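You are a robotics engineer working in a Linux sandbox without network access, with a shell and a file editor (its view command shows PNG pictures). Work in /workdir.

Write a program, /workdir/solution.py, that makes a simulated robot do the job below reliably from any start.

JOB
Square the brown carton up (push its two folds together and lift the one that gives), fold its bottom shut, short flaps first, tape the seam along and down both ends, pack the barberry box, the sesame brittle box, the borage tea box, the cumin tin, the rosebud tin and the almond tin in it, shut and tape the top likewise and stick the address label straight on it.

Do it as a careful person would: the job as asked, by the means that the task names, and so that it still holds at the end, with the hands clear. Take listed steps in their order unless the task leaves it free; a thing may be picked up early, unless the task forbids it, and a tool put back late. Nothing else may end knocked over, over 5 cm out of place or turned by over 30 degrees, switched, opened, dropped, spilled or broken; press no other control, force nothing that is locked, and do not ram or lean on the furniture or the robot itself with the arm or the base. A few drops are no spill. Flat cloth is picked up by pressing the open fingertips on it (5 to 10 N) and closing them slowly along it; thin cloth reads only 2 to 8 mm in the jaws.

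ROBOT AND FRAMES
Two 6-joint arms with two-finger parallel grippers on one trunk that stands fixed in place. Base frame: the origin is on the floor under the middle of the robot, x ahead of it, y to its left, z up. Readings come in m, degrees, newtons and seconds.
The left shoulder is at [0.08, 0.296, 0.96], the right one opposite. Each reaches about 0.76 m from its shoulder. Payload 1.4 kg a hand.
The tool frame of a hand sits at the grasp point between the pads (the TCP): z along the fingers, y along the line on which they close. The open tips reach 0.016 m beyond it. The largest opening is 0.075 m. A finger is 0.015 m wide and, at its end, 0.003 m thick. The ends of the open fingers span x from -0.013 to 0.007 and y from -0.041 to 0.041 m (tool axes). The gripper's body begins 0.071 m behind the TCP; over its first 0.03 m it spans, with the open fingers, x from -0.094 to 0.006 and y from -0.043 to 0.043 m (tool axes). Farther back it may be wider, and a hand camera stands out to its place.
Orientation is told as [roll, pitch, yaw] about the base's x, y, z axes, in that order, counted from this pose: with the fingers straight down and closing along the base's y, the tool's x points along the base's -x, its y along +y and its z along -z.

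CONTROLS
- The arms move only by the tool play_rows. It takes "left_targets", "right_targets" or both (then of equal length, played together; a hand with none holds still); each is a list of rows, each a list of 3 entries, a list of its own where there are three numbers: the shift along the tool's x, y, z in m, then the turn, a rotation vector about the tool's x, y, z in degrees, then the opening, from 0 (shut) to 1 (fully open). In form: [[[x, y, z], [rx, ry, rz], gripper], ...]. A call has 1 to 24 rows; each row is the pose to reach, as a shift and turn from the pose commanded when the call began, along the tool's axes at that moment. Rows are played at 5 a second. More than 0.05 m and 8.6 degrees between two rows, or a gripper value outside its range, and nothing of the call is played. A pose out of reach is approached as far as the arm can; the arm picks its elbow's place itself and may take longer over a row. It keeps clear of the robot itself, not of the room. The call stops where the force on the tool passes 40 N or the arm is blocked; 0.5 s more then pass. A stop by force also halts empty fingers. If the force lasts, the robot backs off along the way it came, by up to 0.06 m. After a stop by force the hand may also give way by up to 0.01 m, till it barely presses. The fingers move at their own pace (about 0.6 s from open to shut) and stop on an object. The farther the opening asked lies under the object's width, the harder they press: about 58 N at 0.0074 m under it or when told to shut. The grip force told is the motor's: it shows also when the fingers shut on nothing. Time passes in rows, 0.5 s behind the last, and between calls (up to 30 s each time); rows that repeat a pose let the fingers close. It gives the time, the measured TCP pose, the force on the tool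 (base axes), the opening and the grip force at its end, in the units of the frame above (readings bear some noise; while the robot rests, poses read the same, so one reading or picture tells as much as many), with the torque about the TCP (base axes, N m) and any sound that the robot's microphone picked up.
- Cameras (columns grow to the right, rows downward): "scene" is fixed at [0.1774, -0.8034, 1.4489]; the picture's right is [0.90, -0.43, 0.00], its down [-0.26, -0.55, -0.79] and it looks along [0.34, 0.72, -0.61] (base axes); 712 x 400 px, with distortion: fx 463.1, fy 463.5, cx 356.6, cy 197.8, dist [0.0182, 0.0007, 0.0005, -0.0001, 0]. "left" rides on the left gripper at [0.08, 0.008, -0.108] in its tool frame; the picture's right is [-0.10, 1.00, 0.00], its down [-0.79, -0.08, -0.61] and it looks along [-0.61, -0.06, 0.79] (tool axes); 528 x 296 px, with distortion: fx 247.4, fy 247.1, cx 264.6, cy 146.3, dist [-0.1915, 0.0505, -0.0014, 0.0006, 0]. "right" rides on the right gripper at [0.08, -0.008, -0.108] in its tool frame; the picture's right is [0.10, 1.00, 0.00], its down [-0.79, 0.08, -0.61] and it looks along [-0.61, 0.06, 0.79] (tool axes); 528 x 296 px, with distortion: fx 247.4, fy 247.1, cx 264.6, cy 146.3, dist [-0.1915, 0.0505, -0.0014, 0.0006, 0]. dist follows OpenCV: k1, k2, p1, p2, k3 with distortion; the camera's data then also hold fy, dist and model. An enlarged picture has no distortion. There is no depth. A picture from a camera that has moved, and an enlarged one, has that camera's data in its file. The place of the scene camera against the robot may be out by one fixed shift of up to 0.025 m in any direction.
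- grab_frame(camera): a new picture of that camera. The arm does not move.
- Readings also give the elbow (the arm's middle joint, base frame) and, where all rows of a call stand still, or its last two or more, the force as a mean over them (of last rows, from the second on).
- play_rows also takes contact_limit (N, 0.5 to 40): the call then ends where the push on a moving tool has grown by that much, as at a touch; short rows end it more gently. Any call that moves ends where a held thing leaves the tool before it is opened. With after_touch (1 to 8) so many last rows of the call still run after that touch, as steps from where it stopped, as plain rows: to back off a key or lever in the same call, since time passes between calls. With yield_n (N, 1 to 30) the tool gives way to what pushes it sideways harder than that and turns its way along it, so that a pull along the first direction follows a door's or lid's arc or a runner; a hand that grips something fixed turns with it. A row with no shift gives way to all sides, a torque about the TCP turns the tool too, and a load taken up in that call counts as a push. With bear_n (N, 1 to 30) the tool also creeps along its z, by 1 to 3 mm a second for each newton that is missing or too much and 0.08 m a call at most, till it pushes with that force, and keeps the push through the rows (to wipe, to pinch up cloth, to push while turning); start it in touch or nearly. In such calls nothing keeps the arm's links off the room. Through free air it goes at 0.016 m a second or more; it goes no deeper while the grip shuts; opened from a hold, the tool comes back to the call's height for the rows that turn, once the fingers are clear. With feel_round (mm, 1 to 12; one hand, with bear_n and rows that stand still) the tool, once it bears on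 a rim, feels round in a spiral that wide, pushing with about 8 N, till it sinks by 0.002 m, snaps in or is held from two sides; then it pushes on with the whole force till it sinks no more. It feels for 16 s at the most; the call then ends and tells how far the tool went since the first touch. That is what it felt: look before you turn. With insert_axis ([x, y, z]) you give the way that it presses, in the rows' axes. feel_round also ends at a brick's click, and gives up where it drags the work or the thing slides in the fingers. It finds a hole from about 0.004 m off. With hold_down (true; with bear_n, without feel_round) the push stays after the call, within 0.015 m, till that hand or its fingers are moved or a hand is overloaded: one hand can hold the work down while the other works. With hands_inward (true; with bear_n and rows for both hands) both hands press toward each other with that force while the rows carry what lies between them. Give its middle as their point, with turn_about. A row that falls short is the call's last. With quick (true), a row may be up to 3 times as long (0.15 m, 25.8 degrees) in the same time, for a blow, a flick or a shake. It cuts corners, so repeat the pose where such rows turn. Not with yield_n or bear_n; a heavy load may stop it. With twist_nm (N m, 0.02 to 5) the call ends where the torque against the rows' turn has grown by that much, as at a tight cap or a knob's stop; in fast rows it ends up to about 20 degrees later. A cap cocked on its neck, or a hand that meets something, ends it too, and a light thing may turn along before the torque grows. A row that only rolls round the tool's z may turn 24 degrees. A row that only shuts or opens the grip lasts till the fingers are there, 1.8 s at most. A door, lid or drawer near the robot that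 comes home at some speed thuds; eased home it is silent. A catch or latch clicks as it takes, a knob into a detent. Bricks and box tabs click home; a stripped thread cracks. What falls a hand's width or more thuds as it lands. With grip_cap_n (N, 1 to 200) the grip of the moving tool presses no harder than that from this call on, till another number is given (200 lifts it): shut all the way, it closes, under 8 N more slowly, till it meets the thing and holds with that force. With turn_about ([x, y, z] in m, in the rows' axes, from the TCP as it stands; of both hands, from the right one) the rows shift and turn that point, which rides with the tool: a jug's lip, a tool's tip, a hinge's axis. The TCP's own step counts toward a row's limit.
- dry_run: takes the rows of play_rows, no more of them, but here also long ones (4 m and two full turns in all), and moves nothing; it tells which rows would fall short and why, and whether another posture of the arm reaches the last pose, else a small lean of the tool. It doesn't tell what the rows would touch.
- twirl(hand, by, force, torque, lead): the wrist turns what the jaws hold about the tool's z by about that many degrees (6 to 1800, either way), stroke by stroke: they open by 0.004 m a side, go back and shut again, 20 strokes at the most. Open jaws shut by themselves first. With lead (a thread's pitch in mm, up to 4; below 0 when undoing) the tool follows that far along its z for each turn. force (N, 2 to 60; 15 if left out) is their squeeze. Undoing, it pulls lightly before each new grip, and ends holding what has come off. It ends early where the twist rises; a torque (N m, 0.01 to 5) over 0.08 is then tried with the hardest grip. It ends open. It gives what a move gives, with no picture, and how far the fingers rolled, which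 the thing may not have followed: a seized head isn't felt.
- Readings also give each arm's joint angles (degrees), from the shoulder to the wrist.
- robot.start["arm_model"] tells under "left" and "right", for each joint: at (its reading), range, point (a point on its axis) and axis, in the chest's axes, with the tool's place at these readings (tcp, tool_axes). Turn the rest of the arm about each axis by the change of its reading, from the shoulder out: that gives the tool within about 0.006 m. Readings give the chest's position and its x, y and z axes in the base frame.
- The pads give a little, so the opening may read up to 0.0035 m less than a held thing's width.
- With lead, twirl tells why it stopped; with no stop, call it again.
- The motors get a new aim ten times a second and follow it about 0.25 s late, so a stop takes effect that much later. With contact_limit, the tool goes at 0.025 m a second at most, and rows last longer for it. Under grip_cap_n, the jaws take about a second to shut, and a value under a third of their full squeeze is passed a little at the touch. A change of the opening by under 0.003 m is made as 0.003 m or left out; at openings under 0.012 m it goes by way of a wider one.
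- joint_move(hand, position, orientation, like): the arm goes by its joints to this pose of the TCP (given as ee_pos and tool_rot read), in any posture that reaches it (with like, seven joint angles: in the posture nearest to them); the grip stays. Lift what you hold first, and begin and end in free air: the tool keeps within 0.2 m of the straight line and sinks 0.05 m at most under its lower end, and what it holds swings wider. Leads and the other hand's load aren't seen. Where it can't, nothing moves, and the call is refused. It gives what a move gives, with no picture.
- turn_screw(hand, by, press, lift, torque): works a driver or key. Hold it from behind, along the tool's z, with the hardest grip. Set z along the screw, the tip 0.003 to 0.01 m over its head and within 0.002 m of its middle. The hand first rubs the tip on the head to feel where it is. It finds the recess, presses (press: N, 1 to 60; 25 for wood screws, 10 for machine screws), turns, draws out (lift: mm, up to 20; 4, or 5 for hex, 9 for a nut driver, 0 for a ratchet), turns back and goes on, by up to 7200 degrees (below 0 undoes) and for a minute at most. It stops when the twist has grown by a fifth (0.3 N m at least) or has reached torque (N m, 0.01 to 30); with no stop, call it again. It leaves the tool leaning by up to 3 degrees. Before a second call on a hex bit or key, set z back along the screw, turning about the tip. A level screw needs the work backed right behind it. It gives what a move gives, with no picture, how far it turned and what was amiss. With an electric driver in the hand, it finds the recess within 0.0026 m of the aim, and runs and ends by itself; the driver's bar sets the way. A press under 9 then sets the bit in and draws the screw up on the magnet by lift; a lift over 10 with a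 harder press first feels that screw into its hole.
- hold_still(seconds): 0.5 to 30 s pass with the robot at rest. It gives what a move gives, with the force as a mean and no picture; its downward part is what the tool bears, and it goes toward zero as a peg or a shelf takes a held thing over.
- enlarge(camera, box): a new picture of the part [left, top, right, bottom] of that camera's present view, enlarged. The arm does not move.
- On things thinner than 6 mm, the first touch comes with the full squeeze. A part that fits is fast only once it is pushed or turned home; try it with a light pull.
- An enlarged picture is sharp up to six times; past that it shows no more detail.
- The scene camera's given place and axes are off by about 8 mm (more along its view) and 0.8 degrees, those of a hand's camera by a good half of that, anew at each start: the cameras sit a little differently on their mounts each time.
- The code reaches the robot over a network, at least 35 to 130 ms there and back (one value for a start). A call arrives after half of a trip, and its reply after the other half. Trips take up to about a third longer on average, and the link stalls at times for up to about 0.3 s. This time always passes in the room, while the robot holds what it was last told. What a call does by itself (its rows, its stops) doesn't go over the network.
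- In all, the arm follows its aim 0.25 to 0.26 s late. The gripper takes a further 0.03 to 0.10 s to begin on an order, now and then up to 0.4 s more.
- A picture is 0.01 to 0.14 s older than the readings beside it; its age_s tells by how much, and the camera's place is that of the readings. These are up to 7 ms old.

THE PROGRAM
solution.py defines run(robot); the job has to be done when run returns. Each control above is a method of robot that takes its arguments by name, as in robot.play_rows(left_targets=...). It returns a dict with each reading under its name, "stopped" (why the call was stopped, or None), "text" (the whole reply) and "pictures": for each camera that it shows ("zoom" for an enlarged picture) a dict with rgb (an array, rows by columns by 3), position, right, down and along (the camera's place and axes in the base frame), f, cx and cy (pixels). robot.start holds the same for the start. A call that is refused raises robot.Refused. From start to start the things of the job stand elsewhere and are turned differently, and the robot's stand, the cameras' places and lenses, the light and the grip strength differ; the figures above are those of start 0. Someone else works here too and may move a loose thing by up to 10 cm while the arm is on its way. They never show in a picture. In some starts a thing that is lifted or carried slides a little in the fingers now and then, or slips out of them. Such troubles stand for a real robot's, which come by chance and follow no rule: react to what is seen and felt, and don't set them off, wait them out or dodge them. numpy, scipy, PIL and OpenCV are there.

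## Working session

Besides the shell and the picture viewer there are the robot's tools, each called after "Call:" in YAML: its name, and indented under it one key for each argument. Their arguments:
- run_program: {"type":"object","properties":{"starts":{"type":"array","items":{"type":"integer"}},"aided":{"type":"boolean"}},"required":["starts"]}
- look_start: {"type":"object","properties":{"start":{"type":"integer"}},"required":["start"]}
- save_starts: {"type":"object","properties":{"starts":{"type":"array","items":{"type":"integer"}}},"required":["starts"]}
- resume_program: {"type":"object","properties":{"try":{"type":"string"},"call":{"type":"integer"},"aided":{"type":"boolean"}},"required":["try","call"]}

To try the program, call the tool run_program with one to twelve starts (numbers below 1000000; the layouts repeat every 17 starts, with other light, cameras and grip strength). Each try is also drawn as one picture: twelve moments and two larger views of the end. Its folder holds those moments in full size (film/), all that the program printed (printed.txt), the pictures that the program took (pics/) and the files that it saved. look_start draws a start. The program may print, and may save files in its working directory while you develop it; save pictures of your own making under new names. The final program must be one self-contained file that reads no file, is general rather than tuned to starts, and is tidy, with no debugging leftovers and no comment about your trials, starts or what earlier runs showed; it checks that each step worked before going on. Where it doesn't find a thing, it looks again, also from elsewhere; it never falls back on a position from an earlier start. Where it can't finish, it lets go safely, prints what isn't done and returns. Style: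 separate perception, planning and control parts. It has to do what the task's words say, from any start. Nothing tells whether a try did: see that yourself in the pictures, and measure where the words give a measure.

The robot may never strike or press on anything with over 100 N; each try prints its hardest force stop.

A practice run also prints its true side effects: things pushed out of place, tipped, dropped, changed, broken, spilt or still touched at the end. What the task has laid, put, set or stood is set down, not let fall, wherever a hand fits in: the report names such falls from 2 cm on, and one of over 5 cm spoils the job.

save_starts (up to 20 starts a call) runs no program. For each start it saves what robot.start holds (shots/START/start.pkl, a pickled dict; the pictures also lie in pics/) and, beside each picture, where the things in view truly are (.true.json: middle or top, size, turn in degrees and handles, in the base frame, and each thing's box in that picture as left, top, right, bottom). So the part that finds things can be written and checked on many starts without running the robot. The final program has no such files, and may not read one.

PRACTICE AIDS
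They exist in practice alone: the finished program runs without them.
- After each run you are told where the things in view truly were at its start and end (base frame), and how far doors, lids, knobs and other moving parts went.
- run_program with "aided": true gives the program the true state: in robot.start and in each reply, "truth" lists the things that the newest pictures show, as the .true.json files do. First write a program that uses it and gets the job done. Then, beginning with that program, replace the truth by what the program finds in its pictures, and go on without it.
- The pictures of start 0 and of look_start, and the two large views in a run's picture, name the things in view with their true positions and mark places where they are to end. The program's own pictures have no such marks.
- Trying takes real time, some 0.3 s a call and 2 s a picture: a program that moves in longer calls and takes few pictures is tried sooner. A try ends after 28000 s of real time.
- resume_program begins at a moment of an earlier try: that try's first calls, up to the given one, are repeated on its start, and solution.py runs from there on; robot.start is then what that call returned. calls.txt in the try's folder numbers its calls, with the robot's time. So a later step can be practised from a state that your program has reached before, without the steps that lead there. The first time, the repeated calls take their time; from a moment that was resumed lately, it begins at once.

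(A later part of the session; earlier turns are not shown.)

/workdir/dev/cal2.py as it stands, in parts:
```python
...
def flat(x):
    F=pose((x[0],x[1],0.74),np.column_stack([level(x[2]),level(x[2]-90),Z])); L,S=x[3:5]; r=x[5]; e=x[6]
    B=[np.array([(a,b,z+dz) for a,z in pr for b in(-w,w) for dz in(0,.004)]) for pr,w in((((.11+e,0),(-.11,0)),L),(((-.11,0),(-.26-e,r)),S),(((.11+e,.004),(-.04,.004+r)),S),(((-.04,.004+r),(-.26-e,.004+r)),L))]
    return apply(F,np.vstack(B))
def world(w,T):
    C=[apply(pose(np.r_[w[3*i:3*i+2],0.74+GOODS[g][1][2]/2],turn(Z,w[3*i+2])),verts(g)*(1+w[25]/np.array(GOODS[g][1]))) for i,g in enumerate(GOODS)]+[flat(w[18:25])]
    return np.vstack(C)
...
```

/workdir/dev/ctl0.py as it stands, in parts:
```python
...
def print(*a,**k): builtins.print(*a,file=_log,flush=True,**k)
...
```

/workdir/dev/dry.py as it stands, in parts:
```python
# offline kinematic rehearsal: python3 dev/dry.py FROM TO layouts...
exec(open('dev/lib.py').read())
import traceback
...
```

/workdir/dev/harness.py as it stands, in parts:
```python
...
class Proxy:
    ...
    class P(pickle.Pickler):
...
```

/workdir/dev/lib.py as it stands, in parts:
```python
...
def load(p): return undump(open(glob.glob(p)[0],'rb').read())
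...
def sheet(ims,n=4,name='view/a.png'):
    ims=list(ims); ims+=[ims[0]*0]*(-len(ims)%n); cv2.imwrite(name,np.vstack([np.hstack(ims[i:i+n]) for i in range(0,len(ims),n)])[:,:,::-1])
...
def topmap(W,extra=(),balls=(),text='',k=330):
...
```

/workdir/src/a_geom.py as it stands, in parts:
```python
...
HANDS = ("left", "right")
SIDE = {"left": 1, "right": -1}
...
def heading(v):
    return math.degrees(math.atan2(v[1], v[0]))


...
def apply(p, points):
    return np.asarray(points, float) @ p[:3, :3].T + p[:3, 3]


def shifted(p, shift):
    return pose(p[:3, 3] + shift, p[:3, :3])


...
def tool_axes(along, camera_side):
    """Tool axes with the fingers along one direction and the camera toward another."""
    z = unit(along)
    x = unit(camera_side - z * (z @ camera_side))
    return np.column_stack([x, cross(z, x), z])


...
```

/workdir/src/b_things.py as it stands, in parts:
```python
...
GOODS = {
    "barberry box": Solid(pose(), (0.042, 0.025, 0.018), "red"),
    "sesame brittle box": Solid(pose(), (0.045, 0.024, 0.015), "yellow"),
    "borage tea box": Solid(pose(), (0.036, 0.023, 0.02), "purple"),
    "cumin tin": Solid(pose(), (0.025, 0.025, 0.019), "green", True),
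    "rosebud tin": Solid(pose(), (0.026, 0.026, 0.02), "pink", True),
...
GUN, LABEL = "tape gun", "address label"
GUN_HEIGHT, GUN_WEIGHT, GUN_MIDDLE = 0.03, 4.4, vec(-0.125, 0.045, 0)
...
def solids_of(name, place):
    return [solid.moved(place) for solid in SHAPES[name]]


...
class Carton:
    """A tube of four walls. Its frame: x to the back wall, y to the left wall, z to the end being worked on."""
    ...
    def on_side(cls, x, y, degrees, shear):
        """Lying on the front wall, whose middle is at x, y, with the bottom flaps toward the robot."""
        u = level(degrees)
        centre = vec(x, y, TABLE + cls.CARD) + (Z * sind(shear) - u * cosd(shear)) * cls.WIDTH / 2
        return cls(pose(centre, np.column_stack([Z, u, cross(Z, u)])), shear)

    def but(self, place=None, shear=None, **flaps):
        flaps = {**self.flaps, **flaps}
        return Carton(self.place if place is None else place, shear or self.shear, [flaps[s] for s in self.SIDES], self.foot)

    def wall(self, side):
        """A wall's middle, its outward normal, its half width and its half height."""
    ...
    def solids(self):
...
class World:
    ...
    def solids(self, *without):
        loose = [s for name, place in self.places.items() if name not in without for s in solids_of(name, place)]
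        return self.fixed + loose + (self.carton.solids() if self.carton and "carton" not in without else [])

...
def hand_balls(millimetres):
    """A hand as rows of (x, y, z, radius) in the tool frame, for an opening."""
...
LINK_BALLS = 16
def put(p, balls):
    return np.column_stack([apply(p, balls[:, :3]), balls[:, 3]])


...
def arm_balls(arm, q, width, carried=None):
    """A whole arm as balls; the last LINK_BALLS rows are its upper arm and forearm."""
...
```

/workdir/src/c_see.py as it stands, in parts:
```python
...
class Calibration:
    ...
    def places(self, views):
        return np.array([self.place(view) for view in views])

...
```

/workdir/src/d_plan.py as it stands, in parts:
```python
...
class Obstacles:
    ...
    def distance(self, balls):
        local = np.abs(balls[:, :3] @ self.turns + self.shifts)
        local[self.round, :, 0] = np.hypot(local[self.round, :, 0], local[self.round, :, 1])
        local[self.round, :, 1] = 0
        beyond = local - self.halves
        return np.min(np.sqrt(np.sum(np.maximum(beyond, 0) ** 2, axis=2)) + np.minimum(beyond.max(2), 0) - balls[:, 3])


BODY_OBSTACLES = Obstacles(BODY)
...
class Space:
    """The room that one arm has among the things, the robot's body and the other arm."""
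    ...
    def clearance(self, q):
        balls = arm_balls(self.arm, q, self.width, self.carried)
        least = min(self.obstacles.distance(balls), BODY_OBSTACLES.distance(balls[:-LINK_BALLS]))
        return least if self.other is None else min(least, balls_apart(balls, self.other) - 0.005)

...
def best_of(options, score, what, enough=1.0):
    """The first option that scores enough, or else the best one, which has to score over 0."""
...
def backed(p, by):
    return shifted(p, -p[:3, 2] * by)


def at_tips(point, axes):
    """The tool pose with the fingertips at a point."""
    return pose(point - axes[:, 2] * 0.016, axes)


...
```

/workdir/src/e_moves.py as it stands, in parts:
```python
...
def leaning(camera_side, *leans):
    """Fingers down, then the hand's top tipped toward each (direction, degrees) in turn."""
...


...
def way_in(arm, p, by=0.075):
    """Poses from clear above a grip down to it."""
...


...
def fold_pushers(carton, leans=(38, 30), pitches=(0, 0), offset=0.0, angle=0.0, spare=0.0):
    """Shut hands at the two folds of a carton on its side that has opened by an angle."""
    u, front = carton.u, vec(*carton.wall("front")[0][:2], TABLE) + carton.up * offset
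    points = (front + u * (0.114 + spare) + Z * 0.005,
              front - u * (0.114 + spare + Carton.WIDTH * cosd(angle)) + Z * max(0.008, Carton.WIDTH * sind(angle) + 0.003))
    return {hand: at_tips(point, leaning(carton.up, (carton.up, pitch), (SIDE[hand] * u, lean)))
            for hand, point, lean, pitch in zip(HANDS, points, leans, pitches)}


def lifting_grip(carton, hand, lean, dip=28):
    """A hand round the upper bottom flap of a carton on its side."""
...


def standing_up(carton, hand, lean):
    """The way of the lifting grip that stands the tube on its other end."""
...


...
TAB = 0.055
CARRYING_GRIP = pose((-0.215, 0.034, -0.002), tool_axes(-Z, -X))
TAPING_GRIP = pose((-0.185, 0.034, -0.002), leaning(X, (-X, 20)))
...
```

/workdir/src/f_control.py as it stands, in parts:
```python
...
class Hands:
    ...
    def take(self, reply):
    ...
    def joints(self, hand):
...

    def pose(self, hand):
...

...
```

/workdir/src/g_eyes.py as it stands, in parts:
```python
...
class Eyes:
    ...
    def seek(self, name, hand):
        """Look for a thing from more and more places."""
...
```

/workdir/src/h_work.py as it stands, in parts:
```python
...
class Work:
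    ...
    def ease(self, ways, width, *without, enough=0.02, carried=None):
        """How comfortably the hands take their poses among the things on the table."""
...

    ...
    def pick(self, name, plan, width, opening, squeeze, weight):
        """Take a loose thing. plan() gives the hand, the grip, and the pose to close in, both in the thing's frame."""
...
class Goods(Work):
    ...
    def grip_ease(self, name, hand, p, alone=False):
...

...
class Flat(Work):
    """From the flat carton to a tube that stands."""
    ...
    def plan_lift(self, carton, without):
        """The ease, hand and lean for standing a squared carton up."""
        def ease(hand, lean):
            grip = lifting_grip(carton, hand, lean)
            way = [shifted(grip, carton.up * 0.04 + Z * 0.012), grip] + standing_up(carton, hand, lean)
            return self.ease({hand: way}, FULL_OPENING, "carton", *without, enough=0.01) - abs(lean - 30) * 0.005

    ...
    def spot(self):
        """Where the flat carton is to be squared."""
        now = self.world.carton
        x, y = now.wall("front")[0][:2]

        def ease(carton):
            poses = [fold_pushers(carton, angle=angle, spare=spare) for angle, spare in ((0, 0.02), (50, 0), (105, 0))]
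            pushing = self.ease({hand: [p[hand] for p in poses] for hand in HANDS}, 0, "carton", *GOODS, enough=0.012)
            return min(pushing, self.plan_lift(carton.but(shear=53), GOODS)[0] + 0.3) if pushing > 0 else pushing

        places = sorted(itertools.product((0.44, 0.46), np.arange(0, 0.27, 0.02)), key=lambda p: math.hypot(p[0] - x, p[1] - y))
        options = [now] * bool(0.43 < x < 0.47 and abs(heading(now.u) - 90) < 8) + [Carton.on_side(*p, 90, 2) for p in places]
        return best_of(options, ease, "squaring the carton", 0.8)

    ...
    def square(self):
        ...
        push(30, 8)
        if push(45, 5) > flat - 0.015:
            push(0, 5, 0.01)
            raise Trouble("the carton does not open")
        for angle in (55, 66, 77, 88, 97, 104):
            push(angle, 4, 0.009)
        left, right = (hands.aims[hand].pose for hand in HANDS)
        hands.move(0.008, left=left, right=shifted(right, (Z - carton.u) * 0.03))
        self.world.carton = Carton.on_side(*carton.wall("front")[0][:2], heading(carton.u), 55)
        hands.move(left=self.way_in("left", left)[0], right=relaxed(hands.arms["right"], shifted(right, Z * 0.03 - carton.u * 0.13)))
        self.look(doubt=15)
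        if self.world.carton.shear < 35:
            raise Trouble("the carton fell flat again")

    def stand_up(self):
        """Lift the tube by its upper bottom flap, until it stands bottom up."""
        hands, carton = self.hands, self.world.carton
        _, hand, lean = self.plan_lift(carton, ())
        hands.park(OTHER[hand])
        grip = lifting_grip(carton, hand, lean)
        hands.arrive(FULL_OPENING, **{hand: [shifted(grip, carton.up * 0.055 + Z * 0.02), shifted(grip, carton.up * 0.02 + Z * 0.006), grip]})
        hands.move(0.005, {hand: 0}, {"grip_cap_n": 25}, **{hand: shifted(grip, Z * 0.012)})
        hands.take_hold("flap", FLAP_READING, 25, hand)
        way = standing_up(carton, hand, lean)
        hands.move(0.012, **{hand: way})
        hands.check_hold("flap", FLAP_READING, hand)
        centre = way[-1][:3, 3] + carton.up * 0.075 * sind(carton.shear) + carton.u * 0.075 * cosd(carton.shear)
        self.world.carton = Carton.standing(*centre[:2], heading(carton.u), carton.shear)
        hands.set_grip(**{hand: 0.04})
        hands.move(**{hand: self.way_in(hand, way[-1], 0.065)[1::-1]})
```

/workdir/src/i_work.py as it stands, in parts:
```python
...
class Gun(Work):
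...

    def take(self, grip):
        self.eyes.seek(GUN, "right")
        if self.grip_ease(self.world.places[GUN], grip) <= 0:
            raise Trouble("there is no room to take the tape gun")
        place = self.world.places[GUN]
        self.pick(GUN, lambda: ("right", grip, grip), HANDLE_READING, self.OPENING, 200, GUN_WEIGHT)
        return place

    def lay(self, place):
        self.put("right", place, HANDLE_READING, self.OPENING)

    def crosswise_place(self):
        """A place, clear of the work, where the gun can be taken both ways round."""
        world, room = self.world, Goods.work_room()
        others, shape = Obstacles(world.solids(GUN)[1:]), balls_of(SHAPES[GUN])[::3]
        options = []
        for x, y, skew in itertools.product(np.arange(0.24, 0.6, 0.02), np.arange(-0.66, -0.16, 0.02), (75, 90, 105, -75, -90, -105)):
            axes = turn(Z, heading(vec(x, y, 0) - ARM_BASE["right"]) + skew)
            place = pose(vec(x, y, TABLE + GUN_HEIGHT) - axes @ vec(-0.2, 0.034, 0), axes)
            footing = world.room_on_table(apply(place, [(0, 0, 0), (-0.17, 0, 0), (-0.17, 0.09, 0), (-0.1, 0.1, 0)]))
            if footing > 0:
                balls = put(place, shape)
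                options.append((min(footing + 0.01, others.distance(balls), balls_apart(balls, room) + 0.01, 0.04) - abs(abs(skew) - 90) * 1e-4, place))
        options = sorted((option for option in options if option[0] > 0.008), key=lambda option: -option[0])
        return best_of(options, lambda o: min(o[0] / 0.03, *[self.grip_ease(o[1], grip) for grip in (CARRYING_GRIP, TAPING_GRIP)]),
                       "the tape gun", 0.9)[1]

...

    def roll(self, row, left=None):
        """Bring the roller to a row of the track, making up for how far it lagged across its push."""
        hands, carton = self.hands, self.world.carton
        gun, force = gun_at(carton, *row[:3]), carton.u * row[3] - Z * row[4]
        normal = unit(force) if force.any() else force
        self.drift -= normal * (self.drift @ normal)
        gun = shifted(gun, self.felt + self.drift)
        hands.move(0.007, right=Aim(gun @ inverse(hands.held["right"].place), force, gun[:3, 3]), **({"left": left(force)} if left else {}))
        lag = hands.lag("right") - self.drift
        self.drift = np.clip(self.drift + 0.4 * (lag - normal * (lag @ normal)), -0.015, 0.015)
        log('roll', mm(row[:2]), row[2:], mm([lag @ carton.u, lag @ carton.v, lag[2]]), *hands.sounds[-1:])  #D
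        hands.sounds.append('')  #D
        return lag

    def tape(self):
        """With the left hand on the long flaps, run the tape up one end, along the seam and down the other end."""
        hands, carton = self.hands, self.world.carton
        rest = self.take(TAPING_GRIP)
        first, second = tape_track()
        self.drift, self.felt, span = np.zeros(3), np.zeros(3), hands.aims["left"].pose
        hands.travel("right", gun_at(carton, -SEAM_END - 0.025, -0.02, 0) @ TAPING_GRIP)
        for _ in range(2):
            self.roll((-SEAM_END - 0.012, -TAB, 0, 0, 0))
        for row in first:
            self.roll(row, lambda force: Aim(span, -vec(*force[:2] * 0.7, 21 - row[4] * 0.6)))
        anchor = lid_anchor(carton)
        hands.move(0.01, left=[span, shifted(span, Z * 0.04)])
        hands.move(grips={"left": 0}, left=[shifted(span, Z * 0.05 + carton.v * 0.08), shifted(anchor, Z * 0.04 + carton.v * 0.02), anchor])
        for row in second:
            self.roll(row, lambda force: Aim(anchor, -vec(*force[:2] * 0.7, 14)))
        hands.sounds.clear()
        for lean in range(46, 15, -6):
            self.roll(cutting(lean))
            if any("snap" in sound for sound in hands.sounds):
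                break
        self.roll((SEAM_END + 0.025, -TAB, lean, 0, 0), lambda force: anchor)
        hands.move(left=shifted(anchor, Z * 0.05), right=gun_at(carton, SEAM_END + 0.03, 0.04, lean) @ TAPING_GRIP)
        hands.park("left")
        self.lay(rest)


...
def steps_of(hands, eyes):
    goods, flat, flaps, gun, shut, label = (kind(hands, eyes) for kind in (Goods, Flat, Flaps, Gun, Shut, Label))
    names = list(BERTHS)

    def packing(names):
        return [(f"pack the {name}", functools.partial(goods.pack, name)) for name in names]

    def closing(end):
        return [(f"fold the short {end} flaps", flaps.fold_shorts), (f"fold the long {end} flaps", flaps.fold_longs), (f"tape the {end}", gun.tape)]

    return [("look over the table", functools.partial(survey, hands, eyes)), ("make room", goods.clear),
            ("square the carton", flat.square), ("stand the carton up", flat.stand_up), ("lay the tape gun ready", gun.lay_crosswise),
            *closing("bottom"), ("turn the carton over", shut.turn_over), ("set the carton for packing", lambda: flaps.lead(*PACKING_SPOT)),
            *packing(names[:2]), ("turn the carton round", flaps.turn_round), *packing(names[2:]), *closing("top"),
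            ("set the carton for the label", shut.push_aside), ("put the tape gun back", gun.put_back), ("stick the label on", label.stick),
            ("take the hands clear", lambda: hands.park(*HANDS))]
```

```bash
cd /workdir; cat > /tmp/a1.py <<'E'
exec(open('dev/lib.py').read())
H,E=load('dev/w13.pkl')[:2]; W=H.world
W.places={}; 
for x in (.44,.455,.47):
  for y in (0,.06,.12,.18,.22):
    c=Carton.on_side(x,y,90,53); o=[]
    for hand in HANDS:
      for lean in (30,40,50):
        g=lifting_grip(c,hand,lean); way=[backed(g,.055),g]+standing_up(c,hand,lean)
        arm=H.arms[hand]; m=[arm.joints(p)[1] for p in way]
        sp=Space(arm,.075,W.solids('carton')[1:],None)
        cl=[sp.clearance(arm.joints(p)[0])*1e3 for p in way]
        o.append(f'{hand[0]}{lean} m{min(m):.0f}@{np.argmin(m)} c{min(cl):.0f}@{np.argmin(cl)}')
    print(x,y,' | '.join(o), round(Obstacles(c.solids()).distance(put(way[0],hand_balls(75)))*1e3))
E
python3 /tmp/a1.py
```

```text
0.44 0 l30 m-31@5 c10@0 | l40 m-1@5 c10@0 | l50 m23@0 c13@0 | r30 m1@0 c0@0 | r40 m-4@0 c-19@0 | r50 m-5@0 c-22@0 29
0.44 0.06 l30 m-4@5 c10@0 | l40 m18@0 c10@0 | l50 m13@0 c13@0 | r30 m6@5 c10@0 | r40 m6@0 c10@0 | r50 m3@0 c12@0 29
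0.44 0.12 l30 m9@5 c10@0 | l40 m6@0 c10@0 | l50 m2@0 c12@0 | r30 m-5@5 c10@0 | r40 m18@5 c10@0 | r50 m13@0 c13@0 29
0.44 0.18 l30 m1@0 c1@0 | l40 m-4@0 c-18@0 | l50 m-6@0 c-22@0 | r30 m-34@5 c10@0 | r40 m-4@5 c10@0 | r50 m24@0 c13@0 29
0.44 0.22 l30 m-6@0 c-29@0 | l40 m-9@0 c-41@0 | l50 m-8@0 c-34@0 | r30 m-56@5 c10@0 | r40 m-24@5 c10@0 | r50 m8@6 c13@0 29
0.455 0 l30 m-42@5 c23@0 | l40 m-12@5 c24@0 | l50 m18@6 c21@1 | r30 m3@0 c9@0 | r40 m-1@0 c-8@0 | r50 m-2@0 c-9@0 29
0.455 0.06 l30 m-13@5 c23@0 | l40 m14@5 c24@0 | l50 m15@0 c19@1 | r30 m0@5 c23@0 | r40 m8@0 c24@0 | r50 m6@0 c19@1 29
0.455 0.12 l30 m4@5 c23@0 | l40 m8@0 c24@0 | l50 m5@0 c19@1 | r30 m-16@5 c23@0 | r40 m10@5 c24@0 | r50 m15@0 c19@1 29
0.455 0.18 l30 m3@0 c10@0 | l40 m-2@0 c-7@0 | l50 m-3@0 c-9@0 | r30 m-45@5 c23@0 | r40 m-15@6 c24@0 | r50 m15@6 c20@1 29
0.455 0.22 l30 m-4@0 c-19@0 | l40 m-7@0 c-28@0 | l50 m-5@0 c-19@0 | r30 m-66@5 c23@0 | r40 m-35@6 c24@0 | r50 m-4@6 c21@1 29
0.47 0 l30 m-53@5 c36@0 | l40 m-23@6 c34@1 | l50 m6@6 c25@1 | r30 m-1@5 c19@0 | r40 m1@0 c4@0 | r50 m2@0 c5@0 29
0.47 0.06 l30 m-24@5 c36@0 | l40 m2@5 c32@1 | l50 m17@0 c23@1 | r30 m-9@5 c36@0 | r40 m10@5 c31@1 | r50 m8@0 c21@1 29
0.47 0.12 l30 m-8@5 c36@0 | l40 m10@0 c31@1 | l50 m8@0 c21@1 | r30 m-27@5 c36@0 | r40 m-2@6 c32@1 | r50 m18@0 c22@1 29
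0.47 0.18 l30 m2@5 c20@0 | l40 m1@0 c5@0 | l50 m1@0 c5@0 | r30 m-55@5 c36@0 | r40 m-27@6 c33@1 | r50 m3@6 c24@1 29
0.47 0.22 l30 m-1@0 c-7@0 | l40 m-3@0 c-14@0 | l50 m-2@0 c-5@0 | r30 m-77@5 c36@0 | r40 m-46@6 c34@1 | r50 m-16@6 c26@1 29
```

```bash
cd /workdir; python3 - <<'E'
import re
p='src/h_work.py'; s=open(p).read()
s=s.replace("way = [shifted(grip, carton.up * 0.04 + Z * 0.012), grip] + standing_up","way = [backed(grip, 0.04), grip] + standing_up")
s=s.replace("[shifted(grip, carton.up * 0.055 + Z * 0.02), shifted(grip, carton.up * 0.02 + Z * 0.006), grip]","[backed(grip, 0.04), grip]")
s=s.replace("GOODS)[0] + 0.3) if","GOODS)[0] * 1.6) if")
s=s.replace("itertools.product((0.44, 0.46), np.arange(0, 0.27, 0.02))","itertools.product((0.445, 0.46), np.arange(0.02, 0.25, 0.02))")
open(p,'w').write(s)
E
V=fetch,slide,lead timeout 550 python3 dev/dry.py 1 24 13
```

```text
13 0s calls 0   FAIL 1 make room: there is no room for squaring the carton @clear:63>swept:198>spot:187>best_of:132
```

```bash
cd /workdir; cat > /tmp/a1.py <<'E'
exec(open('dev/lib.py').read())
for n in (13,0,11):
  H,E=load(f'dev/w{n}.pkl')[:2]; W=H.world; W.packed=[]; F=Flat(H,E)
  for x in (.445,.46):
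    for y in np.arange(.02,.25,.03):
      carton=Carton.on_side(x,y,90,2)
      poses = [fold_pushers(carton, angle=angle, spare=spare) for angle, spare in ((0, 0.02), (50, 0), (105, 0))]
      print(n,x,round(y,2),[round(F.ease({hand: [p[hand] for p in poses]}, 0, "carton", *GOODS, enough=0.012),2) for hand in HANDS],np.round(F.plan_lift(carton.but(shear=53),GOODS)[0],2),F.plan_lift(carton.but(shear=53),GOODS)[1:],F.plan_lift(Carton.on_side(x,y,90,53),GOODS))
E
python3 /tmp/a1.py
```

```text
13 0.445 0.02 [1.0, -1.94] -0.63 ('right', 30) (0.85, 'left', 50)
13 0.445 0.05 [1.0, -1.91] -1.38 ('right', 40) (0.8999999999999999, 'left', 40)
13 0.445 0.08 [1.0, -1.26] -0.28 ('left', 50) (0.95, 'right', 40)
13 0.445 0.11 [1.0, -0.15] -0.92 ('left', 50) (0.95, 'right', 40)
13 0.445 0.14 [1.0, 0.34] -0.25 ('left', 40) (0.9, 'right', 50)
13 0.445 0.17 [1.0, 0.43] -1.05 ('left', 40) (0.9, 'right', 50)
13 0.445 0.2 [1.0, -1.12] -0.16 ('left', 30) (0.9, 'right', 50)
13 0.445 0.23 [1.0, -2.79] -1.17 ('left', 30) (-0.3347156026641594, 'right', 50)
13 0.46 0.02 [1.0, -1.98] -0.32 ('right', 30) (0.85, 'left', 50)
13 0.46 0.05 [1.0, -1.94] -0.85 ('left', 40) (0.8801049821958216, 'right', 40)
13 0.46 0.08 [1.0, -1.47] -0.17 ('right', 30) (0.95, 'right', 40)
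13 0.46 0.11 [1.0, -0.15] -0.66 ('left', 50) (0.9, 'right', 50)
13 0.46 0.14 [1.0, 0.34] -0.2 ('left', 30) (0.9, 'right', 50)
13 0.46 0.17 [1.0, -0.8] -0.3 ('right', 40) (0.9, 'right', 50)
13 0.46 0.2 [1.0, -2.32] -1.48 ('left', 40) (0.11856166061169647, 'left', 30)
13 0.46 0.23 [1.0, -3.95] -0.81 ('left', 30) (-0.32220512799240614, 'left', 30)
0 0.445 0.02 [1.0, -0.89] -0.86 ('right', 30) (0.85, 'left', 50)
0 0.445 0.05 [1.0, -0.59] -1.68 ('right', 40) (0.8999999999999999, 'left', 40)
0 0.445 0.08 [1.0, -1.02] -0.4 ('left', 50) (0.95, 'right', 40)
0 0.445 0.11 [1.0, -0.59] -0.11 ('right', 40) (0.95, 'right', 40)
0 0.445 0.14 [1.0, -0.15] -0.37 ('left', 40) (0.9251683163712776, 'right', 40)
0 0.445 0.17 [1.0, 0.35] -0.19 ('right', 50) (0.9, 'right', 50)
0 0.445 0.2 [1.0, -1.04] -0.26 ('left', 30) (0.9, 'right', 50)
0 0.445 0.23 [1.0, -2.74] -1.25 ('left', 30) (-0.3125590141291544, 'right', 50)
0 0.46 0.02 [1.0, -0.91] -0.58 ('right', 30) (0.85, 'left', 50)
0 0.46 0.05 [1.0, -1.03] -1.03 ('left', 40) (0.9015298930518968, 'right', 40)
0 0.46 0.08 [1.0, -1.39] -0.2 ('left', 50) (0.95, 'right', 40)
0 0.46 0.11 [1.0, -1.03] -0.49 ('right', 30) (0.9485104969645775, 'right', 40)
0 0.46 0.14 [1.0, -0.15] -0.17 ('left', 40) (0.9, 'right', 50)
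0 0.46 0.17 [1.0, -0.68] -0.23 ('right', 40) (0.9, 'right', 50)
0 0.46 0.2 [1.0, -2.23] -0.07 ('left', 30) (0.1684037002125614, 'left', 30)
0 0.46 0.23 [1.0, -3.89] -0.91 ('left', 30) (-0.27766787749795363, 'left', 30)
11 0.445 0.02 [1.0, -1.49] -1.34 ('right', 30) (0.85, 'left', 50)
11 0.445 0.05 [1.0, -1.01] -0.29 ('right', 30) (1.0, 'right', 30)
11 0.445 0.08 [1.0, 0.08] -1.31 ('right', 40) (1.0, 'right', 30)
11 0.445 0.11 [1.0, -1.98] -0.49 ('right', 40) (0.95, 'right', 40)
11 0.445 0.14 [1.0, -1.98] -0.19 ('left', 30) (0.95, 'right', 40)
11 0.445 0.17 [1.0, -1.94] -0.59 ('right', 50) (0.9, 'right', 50)
11 0.445 0.2 [1.0, -1.47] -1.42 ('left', 40) (0.9, 'right', 50)
11 0.445 0.23 [1.0, -1.65] -0.76 ('left', 30) (0.7361119915751282, 'right', 50)
11 0.46 0.02 [1.0, -1.49] -0.46 ('left', 50) (0.7942442156505027, 'left', 50)
11 0.46 0.05 [1.0, -1.01] -0.16 ('right', 30) (1.0, 'right', 30)
11 0.46 0.08 [1.0, -0.03] -0.74 ('left', 40) (0.95, 'right', 40)
11 0.46 0.11 [1.0, -1.98] -0.31 ('left', 50) (0.95, 'right', 40)
11 0.46 0.14 [1.0, -1.98] -0.57 ('right', 30) (0.9, 'right', 50)
11 0.46 0.17 [1.0, -1.94] -0.38 ('left', 40) (0.9, 'right', 50)
11 0.46 0.2 [1.0, -1.11] -0.17 ('left', 30) (0.9, 'right', 50)
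11 0.46 0.23 [1.0, -2.79] -0.42 ('left', 30) (-0.10317879816855044, 'left', 30)
```

```bash
cd /workdir; cat > /tmp/a1.py <<'E'
exec(open('dev/lib.py').read())
ims=[]
for n in range(17):
  H,E=load(f'dev/w{n}.pkl')[:2]; W=H.world; W.packed=[]; G=Gun(H,E); t=time.time()
  try: p=G.crosswise_place(); ex=solids_of(GUN,p)
  except Trouble as e: ex=[]; print(n,e)
  ims.append(topmap(W,ex,text=f'{n} {G.grip_ease(W.places[GUN],CARRYING_GRIP):.1f} {G.grip_ease(W.places[GUN],TAPING_GRIP):.1f} {time.time()-t:.0f}s',k=230))
sheet(ims,4)
E
python3 /tmp/a1.py
```

```text
(no output)
```

View /workdir/view/a.png

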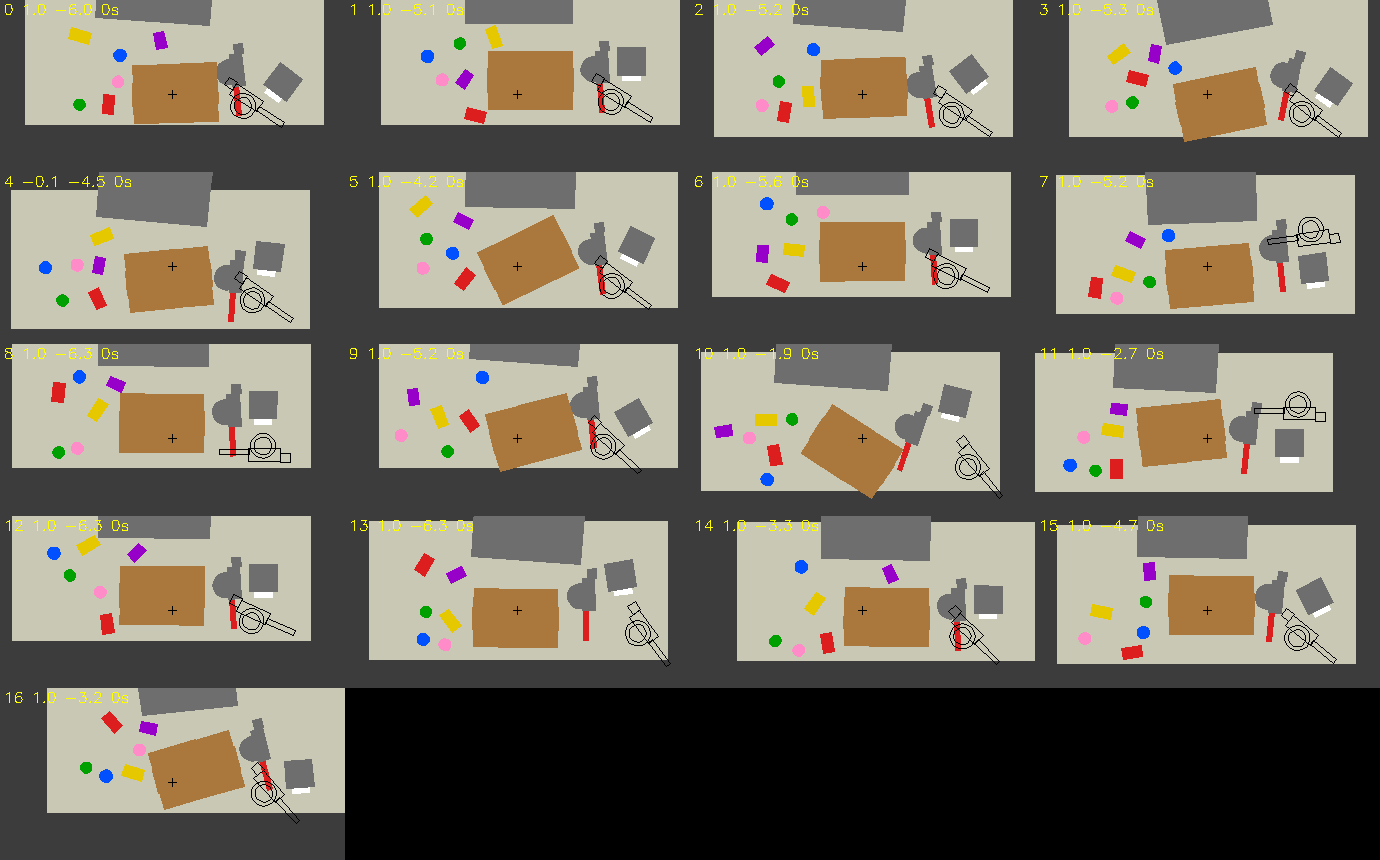

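```bash
cd /workdir; sed -n 95,251p src/a_geom.py
```

```text
def tool_axes(along, camera_side):
    """Tool axes with the fingers along one direction and the camera toward another."""
    z = unit(along)
    x = unit(camera_side - z * (z @ camera_side))
    return np.column_stack([x, cross(z, x), z])


def from_angles(roll, pitch, yaw):
    return Rotation.from_euler("xyz", [roll, pitch, yaw], degrees=True).as_matrix() @ FINGERS_DOWN


def to_angles(axes):
    return Rotation.from_matrix(axes @ FINGERS_DOWN.T).as_euler("xyz", degrees=True)


def nudge(values):
    """A small shift (m) and turn (degrees) as a pose."""
    return pose(values[:3], Rotation.from_rotvec(values[3:], degrees=True).as_matrix())


def lying(x, y, degrees, z):
    return pose((x, y, z), turn(Z, degrees))


def block(low, high):
    return np.array([(x, y, z) for x in (low[0], high[0]) for y in (low[1], high[1]) for z in (low[2], high[2])], float)


def drum(x, y, radius, low, high):
    return np.array([(x + radius * cosd(a), y + radius * sind(a), z) for a in range(0, 360, 15) for z in (low, high)])


def depth_inside(polygon, points):
    """How far points lie inside a convex polygon whose corners run anticlockwise."""
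    edges = np.roll(polygon, -1, 0) - polygon
    normals = edges[:, ::-1] * vec(-1, 1) / (np.linalg.norm(edges, axis=1, keepdims=True) + 1e-12)
    return np.min(points @ normals.T - np.sum(polygon * normals, axis=1), axis=1)


def robust_fit(residuals, x, tolerance, weight=1.0, steps=3):
    """Gauss-Newton with outliers played down. x counts in standard deviations from what was expected."""
    misses = residuals(x)
    slopes = np.column_stack([(residuals(x + step) - misses) / 0.01 for step in np.eye(len(x)) * 0.01])
    for _ in range(steps):
        trust = weight / (1 + (misses / tolerance) ** 2)
        normal = slopes.T @ (slopes * trust[:, None]) + np.eye(len(x))
        x = x - np.linalg.solve(normal, slopes.T @ (trust * misses) + x)
        misses = residuals(x)
    return x, np.sqrt(np.diag(np.linalg.inv(normal)))


# ======================================================================================
# The arms' kinematics: base yaw, shoulder, elbow, wrist pitch, wrist yaw, roll
# ======================================================================================

ARM_BASE = {"left": vec(0.06, 0.3, 0.96), "right": vec(0.06, -0.3, 0.96)}
SHOULDER_OUT, UPPER_ARM, FOREARM, FOREARM_BEND, WRIST_LINK = 0.02, 0.264, 0.2524, 13.77, 0.074
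WRIST_TO_TCP = vec(0.044, 0.0, 0.1666)
JOINT_LOW = vec(-140, -88, 2, -88, -88, -118)
JOINT_HIGH = vec(140, 118, 175, 88, 88, 118)
MOTOR_GIVE = np.degrees(1 / vec(78, 78, 78, 11, 11, 10))  # degrees per N m
GEAR_GIVE = vec(0.03, 0.045, 0.02, 0.3, 0.3, 0.3)  # the same, hidden from the readings
GEAR_SAG = vec(0, 0.1, 0, 0.1, 0.13, 0.07)  # play that the weight takes up
GEAR_LAG = vec(0.11, 0.04, 0.03, 0.02, 0.05, 0.03)  # play that the last movement takes up
STAND_LEAN = -0.8
LINK_WEIGHTS = vec(9.8, 8.8, 4.4, 3.9, 7.4)


def joints_for(hand, p):
    """Joint angles for a tool pose, and the millimetres by which the arm could stretch further."""
    wrist = p[:3, 3] - p[:3, :3] @ WRIST_TO_TCP - ARM_BASE[hand]
    yaw = heading(wrist)
    out, side = level(yaw), level(yaw + 90)
    z = p[:3, 2]
    swing = math.degrees(math.asin(max(-1.0, min(1.0, z @ side))))
    pitch = math.degrees(math.atan2(z @ out, z[2]))
    pitch += 360 * (pitch < -60)
    r = wrist @ out - SHOULDER_OUT - WRIST_LINK * sind(pitch)
    h = wrist[2] - WRIST_LINK * cosd(pitch)
    cosine = (r * r + h * h - UPPER_ARM ** 2 - FOREARM ** 2) / (2 * UPPER_ARM * FOREARM)
    bend = math.degrees(math.acos(max(-1.0, min(1.0, cosine))))
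    shoulder = math.degrees(math.atan2(r, h) - math.atan2(FOREARM * sind(bend), UPPER_ARM + FOREARM * cosd(bend)))
    elbow = bend + FOREARM_BEND
    x0 = -sind(pitch) * Z + cosd(pitch) * out
    roll = math.degrees(math.atan2(cross(z, x0) @ p[:3, 0], x0 @ p[:3, 0]))
    q = vec(yaw, shoulder, elbow, pitch - shoulder - elbow, swing, roll)
    return q, (UPPER_ARM + FOREARM - math.hypot(r, h)) * 1000


def arm_frames(hand, q):
    """Shoulder, elbow, wrist pitch and wrist points, and the tool pose, for joint angles."""
    out, side = level(q[0]), level(q[0] + 90)

    def link(angle):
        return sind(angle) * out + cosd(angle) * Z

    pitch = q[1] + q[2] + q[3]
    shoulder = ARM_BASE[hand] + SHOULDER_OUT * out
    elbow = shoulder + UPPER_ARM * link(q[1])
    knuckle = elbow + FOREARM * link(q[1] + q[2] - FOREARM_BEND)
    wrist = knuckle + WRIST_LINK * link(pitch)
    z = cosd(q[4]) * link(pitch) + sind(q[4]) * side
    x0 = link(pitch + 90)
    x = cosd(q[5]) * x0 + sind(q[5]) * cross(z, x0)
    axes = np.column_stack([x, cross(z, x), z])
    return np.array([shoulder, elbow, knuckle, wrist]), pose(wrist + axes @ WRIST_TO_TCP, axes)


def joint_torques(hand, q, loads):
    """Torques of (force, point) pairs about the joints, and the torques of the arm's own weight."""
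    points, tool = arm_frames(hand, q)
    side = level(q[0] + 90)
    axes = np.array([Z, side, side, side, cross(unit(points[3] - points[2]), side), tool[:3, 2]])
    pivots = np.vstack([ARM_BASE[hand], points, points[3]])
    outer = sum((np.sum(np.cross(point - pivots, force) * axes, axis=1) for force, point in loads), np.zeros(6))
    centres = np.array([points[:2].mean(0), points[1:3].mean(0), points[3], points[3], apply(tool, (-0.035, 0, -0.085))])
    levers = np.cross(axes, Z)
    moments = levers @ centres.T - np.sum(levers * pivots, axis=1)[:, None]
    return outer, np.triu(moments, -1) @ LINK_WEIGHTS


class Arm:
    """Ties one arm's readings to where it truly is: joint offsets, camera mount and stand."""

    SPREAD = vec(0.8, 0.5, 0.5, 3, 2, 1.5, 0.004, 0.004, 0.004, 0.5, 0.5, 0.5, 0.015, 0.008, 0.008, 0.5, 0.8)

    def __init__(self, hand, errors=np.zeros(17)):
        self.hand = hand
        errors = errors * self.SPREAD
        self.offsets, self.mount = errors[:6], nudge(errors[6:12])
        self.stand = pose(ARM_BASE[hand]) @ nudge(np.r_[errors[12:16], errors[16] + STAND_LEAN, 0]) @ pose(-ARM_BASE[hand])

    def give(self, q, loads=()):
        """How far the links yield beyond their readings while the tool exerts the loads."""
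        outer, weight = joint_torques(self.hand, q, loads)
        return GEAR_GIVE * (weight - outer) + GEAR_SAG * np.tanh((weight - outer) / 0.1)

    def pose_at(self, q):
        return self.stand @ arm_frames(self.hand, q)[1]

    def joints(self, p):
        """The links' true angles for a true pose, and their distance from the limits."""
        q, stretch = joints_for(self.hand, inverse(self.stand) @ p)
        return q, min(self.margin(q), stretch)

    def margin(self, q):
        return min(np.min(q - self.offsets - JOINT_LOW), np.min(JOINT_HIGH - q + self.offsets))

    def reading(self, p, loads=()):
        """The joint readings at which the tool truly is at p."""
        q = self.joints(p)[0]
        return q - self.offsets - self.give(q, loads)

    def order(self, p, loads=()):
        """The joint angles to order, so that the soft arm exerts the loads at p."""
        return self.reading(p, loads) + MOTOR_GIVE * joint_torques(self.hand, self.joints(p)[0], loads)[0]
```

```bash
cd /workdir; cat > /tmp/a1.py <<'E'
exec(open('dev/lib.py').read())
H,E=load(f'dev/w13.pkl')[:2]; W=H.world; W.packed=[]; F=Flat(H,E); arm=H.arms['right']
for x in (.445,):
    for y in (.14,.2,.26):
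      carton=Carton.on_side(x,y,90,2)
      for lean,pitch in ((30,0),(30,15),(30,-15),(20,0),(40,0)):
        o=[]
        for angle, spare in ((0, 0.02), (50, 0), (105, 0)):
          p=fold_pushers(carton,(38,lean),(0,pitch),angle=angle, spare=spare)['right']; q,m=arm.joints(p); B=arm_balls(arm,q,0)
          o.append(f'{np.round(q)} m{m:.0f} b{BODY_OBSTACLES.distance(B[:-LINK_BALLS])*1e3:.0f}')
        print(y,lean,pitch,*o)
E
python3 /tmp/a1.py
```

```text
0.14 30 0 [ 8. 53. 87. 36. 30. 10.] m48 b163 [18. 44. 76. 51. 29. 20.] m33 b180 [32. 57. 45. 61. 26. 36.] m20 b195
0.14 30 15 [  9.  42. 110.   8.  26.  18.] m61 b132 [ 19.  30. 100.  26.  22.  29.] m59 b143 [35. 40. 76. 34. 15. 43.] m50 b156
0.14 30 -15 [ 9. 71. 56. 67. 31.  1.] m17 b200 [17. 67. 38. 84. 33. 11.] m0 b221 [30. 76. 14. 90. 34. 27.] m-38 b203
0.14 20 0 [12. 52. 85. 40. 20. 13.] m45 b163 [21. 47. 68. 59. 19. 22.] m26 b185 [35. 72. 14. 83. 17. 36.] m-7 b194
0.14 40 0 [ 5. 55. 88. 34. 40.  7.] m47 b163 [14. 43. 82. 44. 39. 19.] m40 b175 [30. 51. 62. 45. 35. 37.] m39 b188
0.2 30 0 [16. 54. 84. 33. 29. 18.] m51 b163 [24. 48. 69. 51. 28. 28.] m34 b180 [37. 74. 14. 74. 24. 42.] m-10 b186
0.2 30 15 [ 18.  43. 107.   5.  23.  27.] m65 b132 [27. 34. 93. 25. 19. 36.] m59 b143 [40. 50. 60. 40. 12. 48.] m41 b156
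0.2 30 -15 [16. 73. 51. 66. 33.  9.] m19 b200 [23. 79. 14. 92. 34. 18.] m-8 b218 [35. 77. 14. 86. 34. 33.] m-66 b183
0.2 20 0 [19. 55. 80. 40. 19. 21.] m45 b163 [27. 53. 57. 61. 18. 29.] m23 b185 [40. 73. 14. 81. 16. 42.] m-40 b169
0.2 40 0 [13. 55. 88. 27. 39. 17.] m48 b163 [22. 46. 77. 40. 37. 27.] m44 b175 [35. 61. 44. 50. 32. 43.] m18 b188
0.26 30 0 [23. 58. 78. 32. 28. 26.] m52 b163 [31. 55. 56. 53. 26. 35.] m31 b180 [42. 75. 14. 71. 23. 46.] m-45 b161
0.26 30 15 [ 25.  46. 101.   5.  20.  34.] m68 b132 [33. 40. 83. 27. 16. 42.] m57 b143 [45. 67. 27. 54. 10. 52.] m3 b156
0.26 30 -15 [22. 78. 39. 68. 34. 17.] m13 b200 [29. 79. 14. 88. 34. 25.] m-25 b200 [40. 78. 14. 82. 33. 38.] m-98 b162
0.26 20 0 [26. 60. 71. 42. 18. 28.] m43 b163 [33. 64. 36. 69. 17. 35.] m10 b185 [44. 74. 14. 79. 15. 46.] m-76 b144
0.26 40 0 [20. 57. 84. 24. 38. 26.] m50 b163 [28. 51. 69. 40. 35. 35.] m45 b175 [40. 77. 14. 62. 30. 48.] m-14 b177
```

```bash
cd /workdir; cat > /tmp/a1.py <<'E'
exec(open('dev/lib.py').read())
for n in (4,10,14):
  H,E=load(f'dev/w{n}.pkl')[:2]; W=H.world; W.packed=[]; G=Gun(H,E); arm=H.arms['right']; P=W.places[GUN]
  print(n,apply(P,(-.215,.034,0)),heading(P[:3,0]))
  for al in (-.215,-.2):
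    for tilt in (0,10,20,-10):
        g=P@pose((al,.034,-.002),leaning(-X,(-X,tilt))); o=[]
        for p in G.way_in('right',g):
          q,m=arm.joints(p); B=arm_balls(arm,q,.06)
          o.append(f'm{m:.0f} b{BODY_OBSTACLES.distance(B[:-LINK_BALLS])*1e3:.0f} g{Obstacles(solids_of(GUN,P)[:1]+solids_of(GUN,P)[2:]).distance(B)*1e3:.0f}')
        print(al,tilt,np.round(q),*o)
E
python3 /tmp/a1.py
```

```text
4 [ 0.2811 -0.2598  0.77  ] -2.4625541171910905
-0.215 0 [  8.  24. 133.  24.   0.  10.] m42 b49 g59 m45 b17 g35 m42 b-1 g9
-0.215 10 [  9.  17. 143.  12.  -2.  11.] m38 b27 g61 m34 b-5 g40 m32 b-19 g19
-0.215 20 [ 11.  10. 153.  -1.  -4.  12.] m28 b9 g64 m24 b-27 g44 m22 b-35 g28
-0.215 -10 [  7.  32. 123.  36.   2.   9.] m32 b74 g55 m40 b43 g29 m48 b21 g2
-0.2 0 [  7.  26. 129.  26.   0.  10.] m41 b57 g48 m48 b26 g23 m46 b14 g1
-0.2 10 [  8.  19. 139.  13.  -2.  11.] m41 b33 g50 m38 b-1 g28 m36 b-4 g7
-0.2 20 [ 10.  13. 150.  -1.  -4.  12.] m31 b10 g53 m27 b-25 g30 m26 b-20 g14
-0.2 -10 [  6.  34. 119.  38.   2.   9.] m31 b83 g45 m39 b54 g19 m46 b36 g-2
10 [ 0.3776 -0.1873  0.77  ] -18.993905642085096
-0.215 0 [ 15.  41. 102.  37.   0.  34.] m33 b119 g59 m40 b104 g35 m46 b101 g9
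-0.215 10 [ 17.  35. 112.  25.  -5.  36.] m44 b90 g61 m51 b81 g40 m58 b83 g19
-0.215 20 [ 20.  30. 122.  13. -12.  38.] m55 b64 g64 m54 b64 g44 m53 b69 g28
-0.215 -10 [13. 49. 91. 50.  6. 31.] m21 b147 g55 m28 b130 g29 m34 b121 g2
-0.2 0 [14. 44. 98. 39.  0. 33.] m31 b131 g48 m38 b118 g23 m44 b115 g1
-0.2 10 [ 16.  37. 109.  27.  -5.  35.] m43 b103 g50 m50 b95 g28 m57 b97 g7
-0.2 20 [ 19.  32. 119.  14. -12.  36.] m55 b77 g53 m57 b78 g30 m56 b83 g14
-0.2 -10 [12. 51. 86. 52.  5. 30.] m18 b160 g45 m25 b144 g19 m32 b135 g-2
14 [ 0.3488 -0.4116  0.77  ] 2.0267946533768906
-0.215 0 [-18.  33. 115.  33.  -0. -20.] m41 b91 g59 m49 b72 g35 m56 b67 g9
-0.215 10 [-20.  26. 126.  20.   3. -22.] m52 b61 g61 m51 b47 g40 m50 b48 g19
-0.215 20 [-22.  20. 136.   6.   8. -23.] m43 b31 g64 m41 b28 g44 m39 b33 g28
-0.215 -10 [-17.  41. 104.  45.  -4. -18.] m29 b120 g55 m36 b100 g29 m43 b88 g2
-0.2 0 [-17.  35. 111.  34.  -0. -19.] m39 b103 g48 m47 b86 g23 m54 b82 g1
-0.2 10 [-19.  28. 122.  21.   3. -21.] m52 b73 g50 m55 b62 g28 m53 b63 g7
-0.2 20 [-21.  23. 132.   7.   7. -22.] m47 b44 g53 m44 b43 g30 m43 b48 g14
-0.2 -10 [-16.  43.  99.  48.  -3. -18.] m27 b133 g45 m34 b114 g19 m41 b103 g-2
```

```bash
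cd /workdir; python3 - <<'E'
def sub(p,*pairs):
    s=open(p).read()
    for a,b in pairs:
        assert s.count(a)==1,(p,a,s.count(a)); s=s.replace(a,b)
    open(p,'w').write(s)
open('dev/ed.py','w').write('''def sub(p,*pairs):
    import glob
    p=glob.glob('/workdir/src/'+p+'_*.py')[0] if len(p)==1 else p
    s=open(p).read()
    for a,b in pairs:
        assert s.count(a)==1,(p,a,s.count(a)); s=s.replace(a,b)
    open(p,'w').write(s)
def span(p,a,b,new):
    """replace from the start of a up to (not including) b"""
    import glob
    p=glob.glob('/workdir/src/'+p+'_*.py')[0] if len(p)==1 else p
    s=open(p).read(); assert s.count(a)==1,(a,s.count(a)); i=s.index(a); j=s.index(b,i+1) if b else len(s)
    open(p,'w').write(s[:i]+new+s[j:])
''')
exec(open('dev/ed.py').read())
sub('h',("self.plan_lift(carton.but(shear=53), GOODS)","self.plan_lift(carton.opened(53), GOODS)"),
 ("self.world.carton = Carton.on_side(*carton.wall(\"front\")[0][:2], heading(carton.u), 55)","self.world.carton = carton.opened(55)"))
sub('b',("    def but(self,","    def opened(self, shear):\n        return self.on_side(*self.wall(\"front\")[0][:2], heading(self.u), shear)\n\n    def but(self,"))
sub('e',("    return {hand: at_tips(point, leaning(carton.up, (carton.up, pitch), (SIDE[hand] * u, lean)))","    pitches = pitches[0], pitches[1] + max(0, angle - 30) * 0.2\n    return {hand: at_tips(point, leaning(carton.up, (carton.up, pitch), (SIDE[hand] * u, lean)))"),
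 ("CARRYING_GRIP = pose((-0.215, 0.034, -0.002), tool_axes(-Z, -X))","CARRYING_GRIPS = [pose((along, 0.034, -0.002), leaning(-X, (-X, tilt))) for along, tilt in ((-0.215, 0), (-0.21, 10), (-0.219, -8))]"))
span('i',"    def take(self, grip):","    def lay(self",'''    def take(self, grips, *later):
        """Take the gun by the grip that also suits its later places, and tell where it lay."""
        self.eyes.seek(GUN, "right")
        lay = [self.world.places[GUN]]

        def plan():
            lay[0] = self.world.places[GUN]
            grip = best_of(grips, lambda grip: min(self.grip_ease(place, grip) for place in (*lay, *later)), "taking the tape gun", 0.7)
            return "right", grip, grip

        self.pick(GUN, plan, HANDLE_READING, self.OPENING, 200, GUN_WEIGHT)
        return lay[0]

''')
span('i',"        return best_of(options, lambda o: min(o[0] / 0.03","    def roll(",'''        grips = TAPING_GRIP, best_of(CARRYING_GRIPS, lambda grip: self.grip_ease(world.places[GUN], grip), "taking the tape gun", 0.7)
        return best_of(options, lambda o: min(o[0] / 0.03, *[self.grip_ease(o[1], grip) for grip in grips]), "the tape gun", 0.9)[1]

    def lay_crosswise(self):
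        if self.grip_ease(self.world.places[GUN], TAPING_GRIP) < 0.3:
            self.carry(self.crosswise_place())

    def carry(self, place):
        self.take(CARRYING_GRIPS, place)
        self.lay(place)

    def put_back(self):
        self.carry(self.world.gun_home)

''')
sub('i',("self.take(TAPING_GRIP)","self.take([TAPING_GRIP])"),
('''("make room", goods.clear),
            ("square the carton", flat.square), ("stand the carton up", flat.stand_up), ("lay the tape gun ready", gun.lay_crosswise),''','''("lay the tape gun ready", gun.lay_crosswise),
            ("make room", goods.clear), ("square the carton", flat.square), ("stand the carton up", flat.stand_up),'''))
E
V=fetch,slide,lead timeout 550 python3 dev/dry.py 1 24 13
```

```text
    fetch barberry box left 1.0 [0.365 0.525] 0.05
    fetch sesame brittle box left 1.0 [0.515 0.5  ] 0.048
    slide 7 ((38, 38), (0, 0), 0) [0.445 0.08  0.742]
    lead ('left', 'front', -1, 15) 13
    lead ('left', 'back', 1, 30) 12
    lead ('left', 'front', 1, 15) 13
13 27s calls 438   7: tape:247 arms 7   8: turn_over:289 rreach 1   10: pack:148 arms -29; pack:150 arms -27; pack:156 arms -29   11: pack:148 arms -12; pack:150 arms -12; pack:156 arms -12   13: pack:148 arms -31; pack:150 arms -22; pack:156 arms -31   14: pack:148 arms -14; pack:150 arms -9; pack:156 arms -14   15: pack:148 arms -12; pack:150 arms -11; pack:156 arms -12   16: pack:148 arms -27; pack:150 arms -20; pack:156 arms -27   19: tape:247 arms 7   22: stick:320 arms 4
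```

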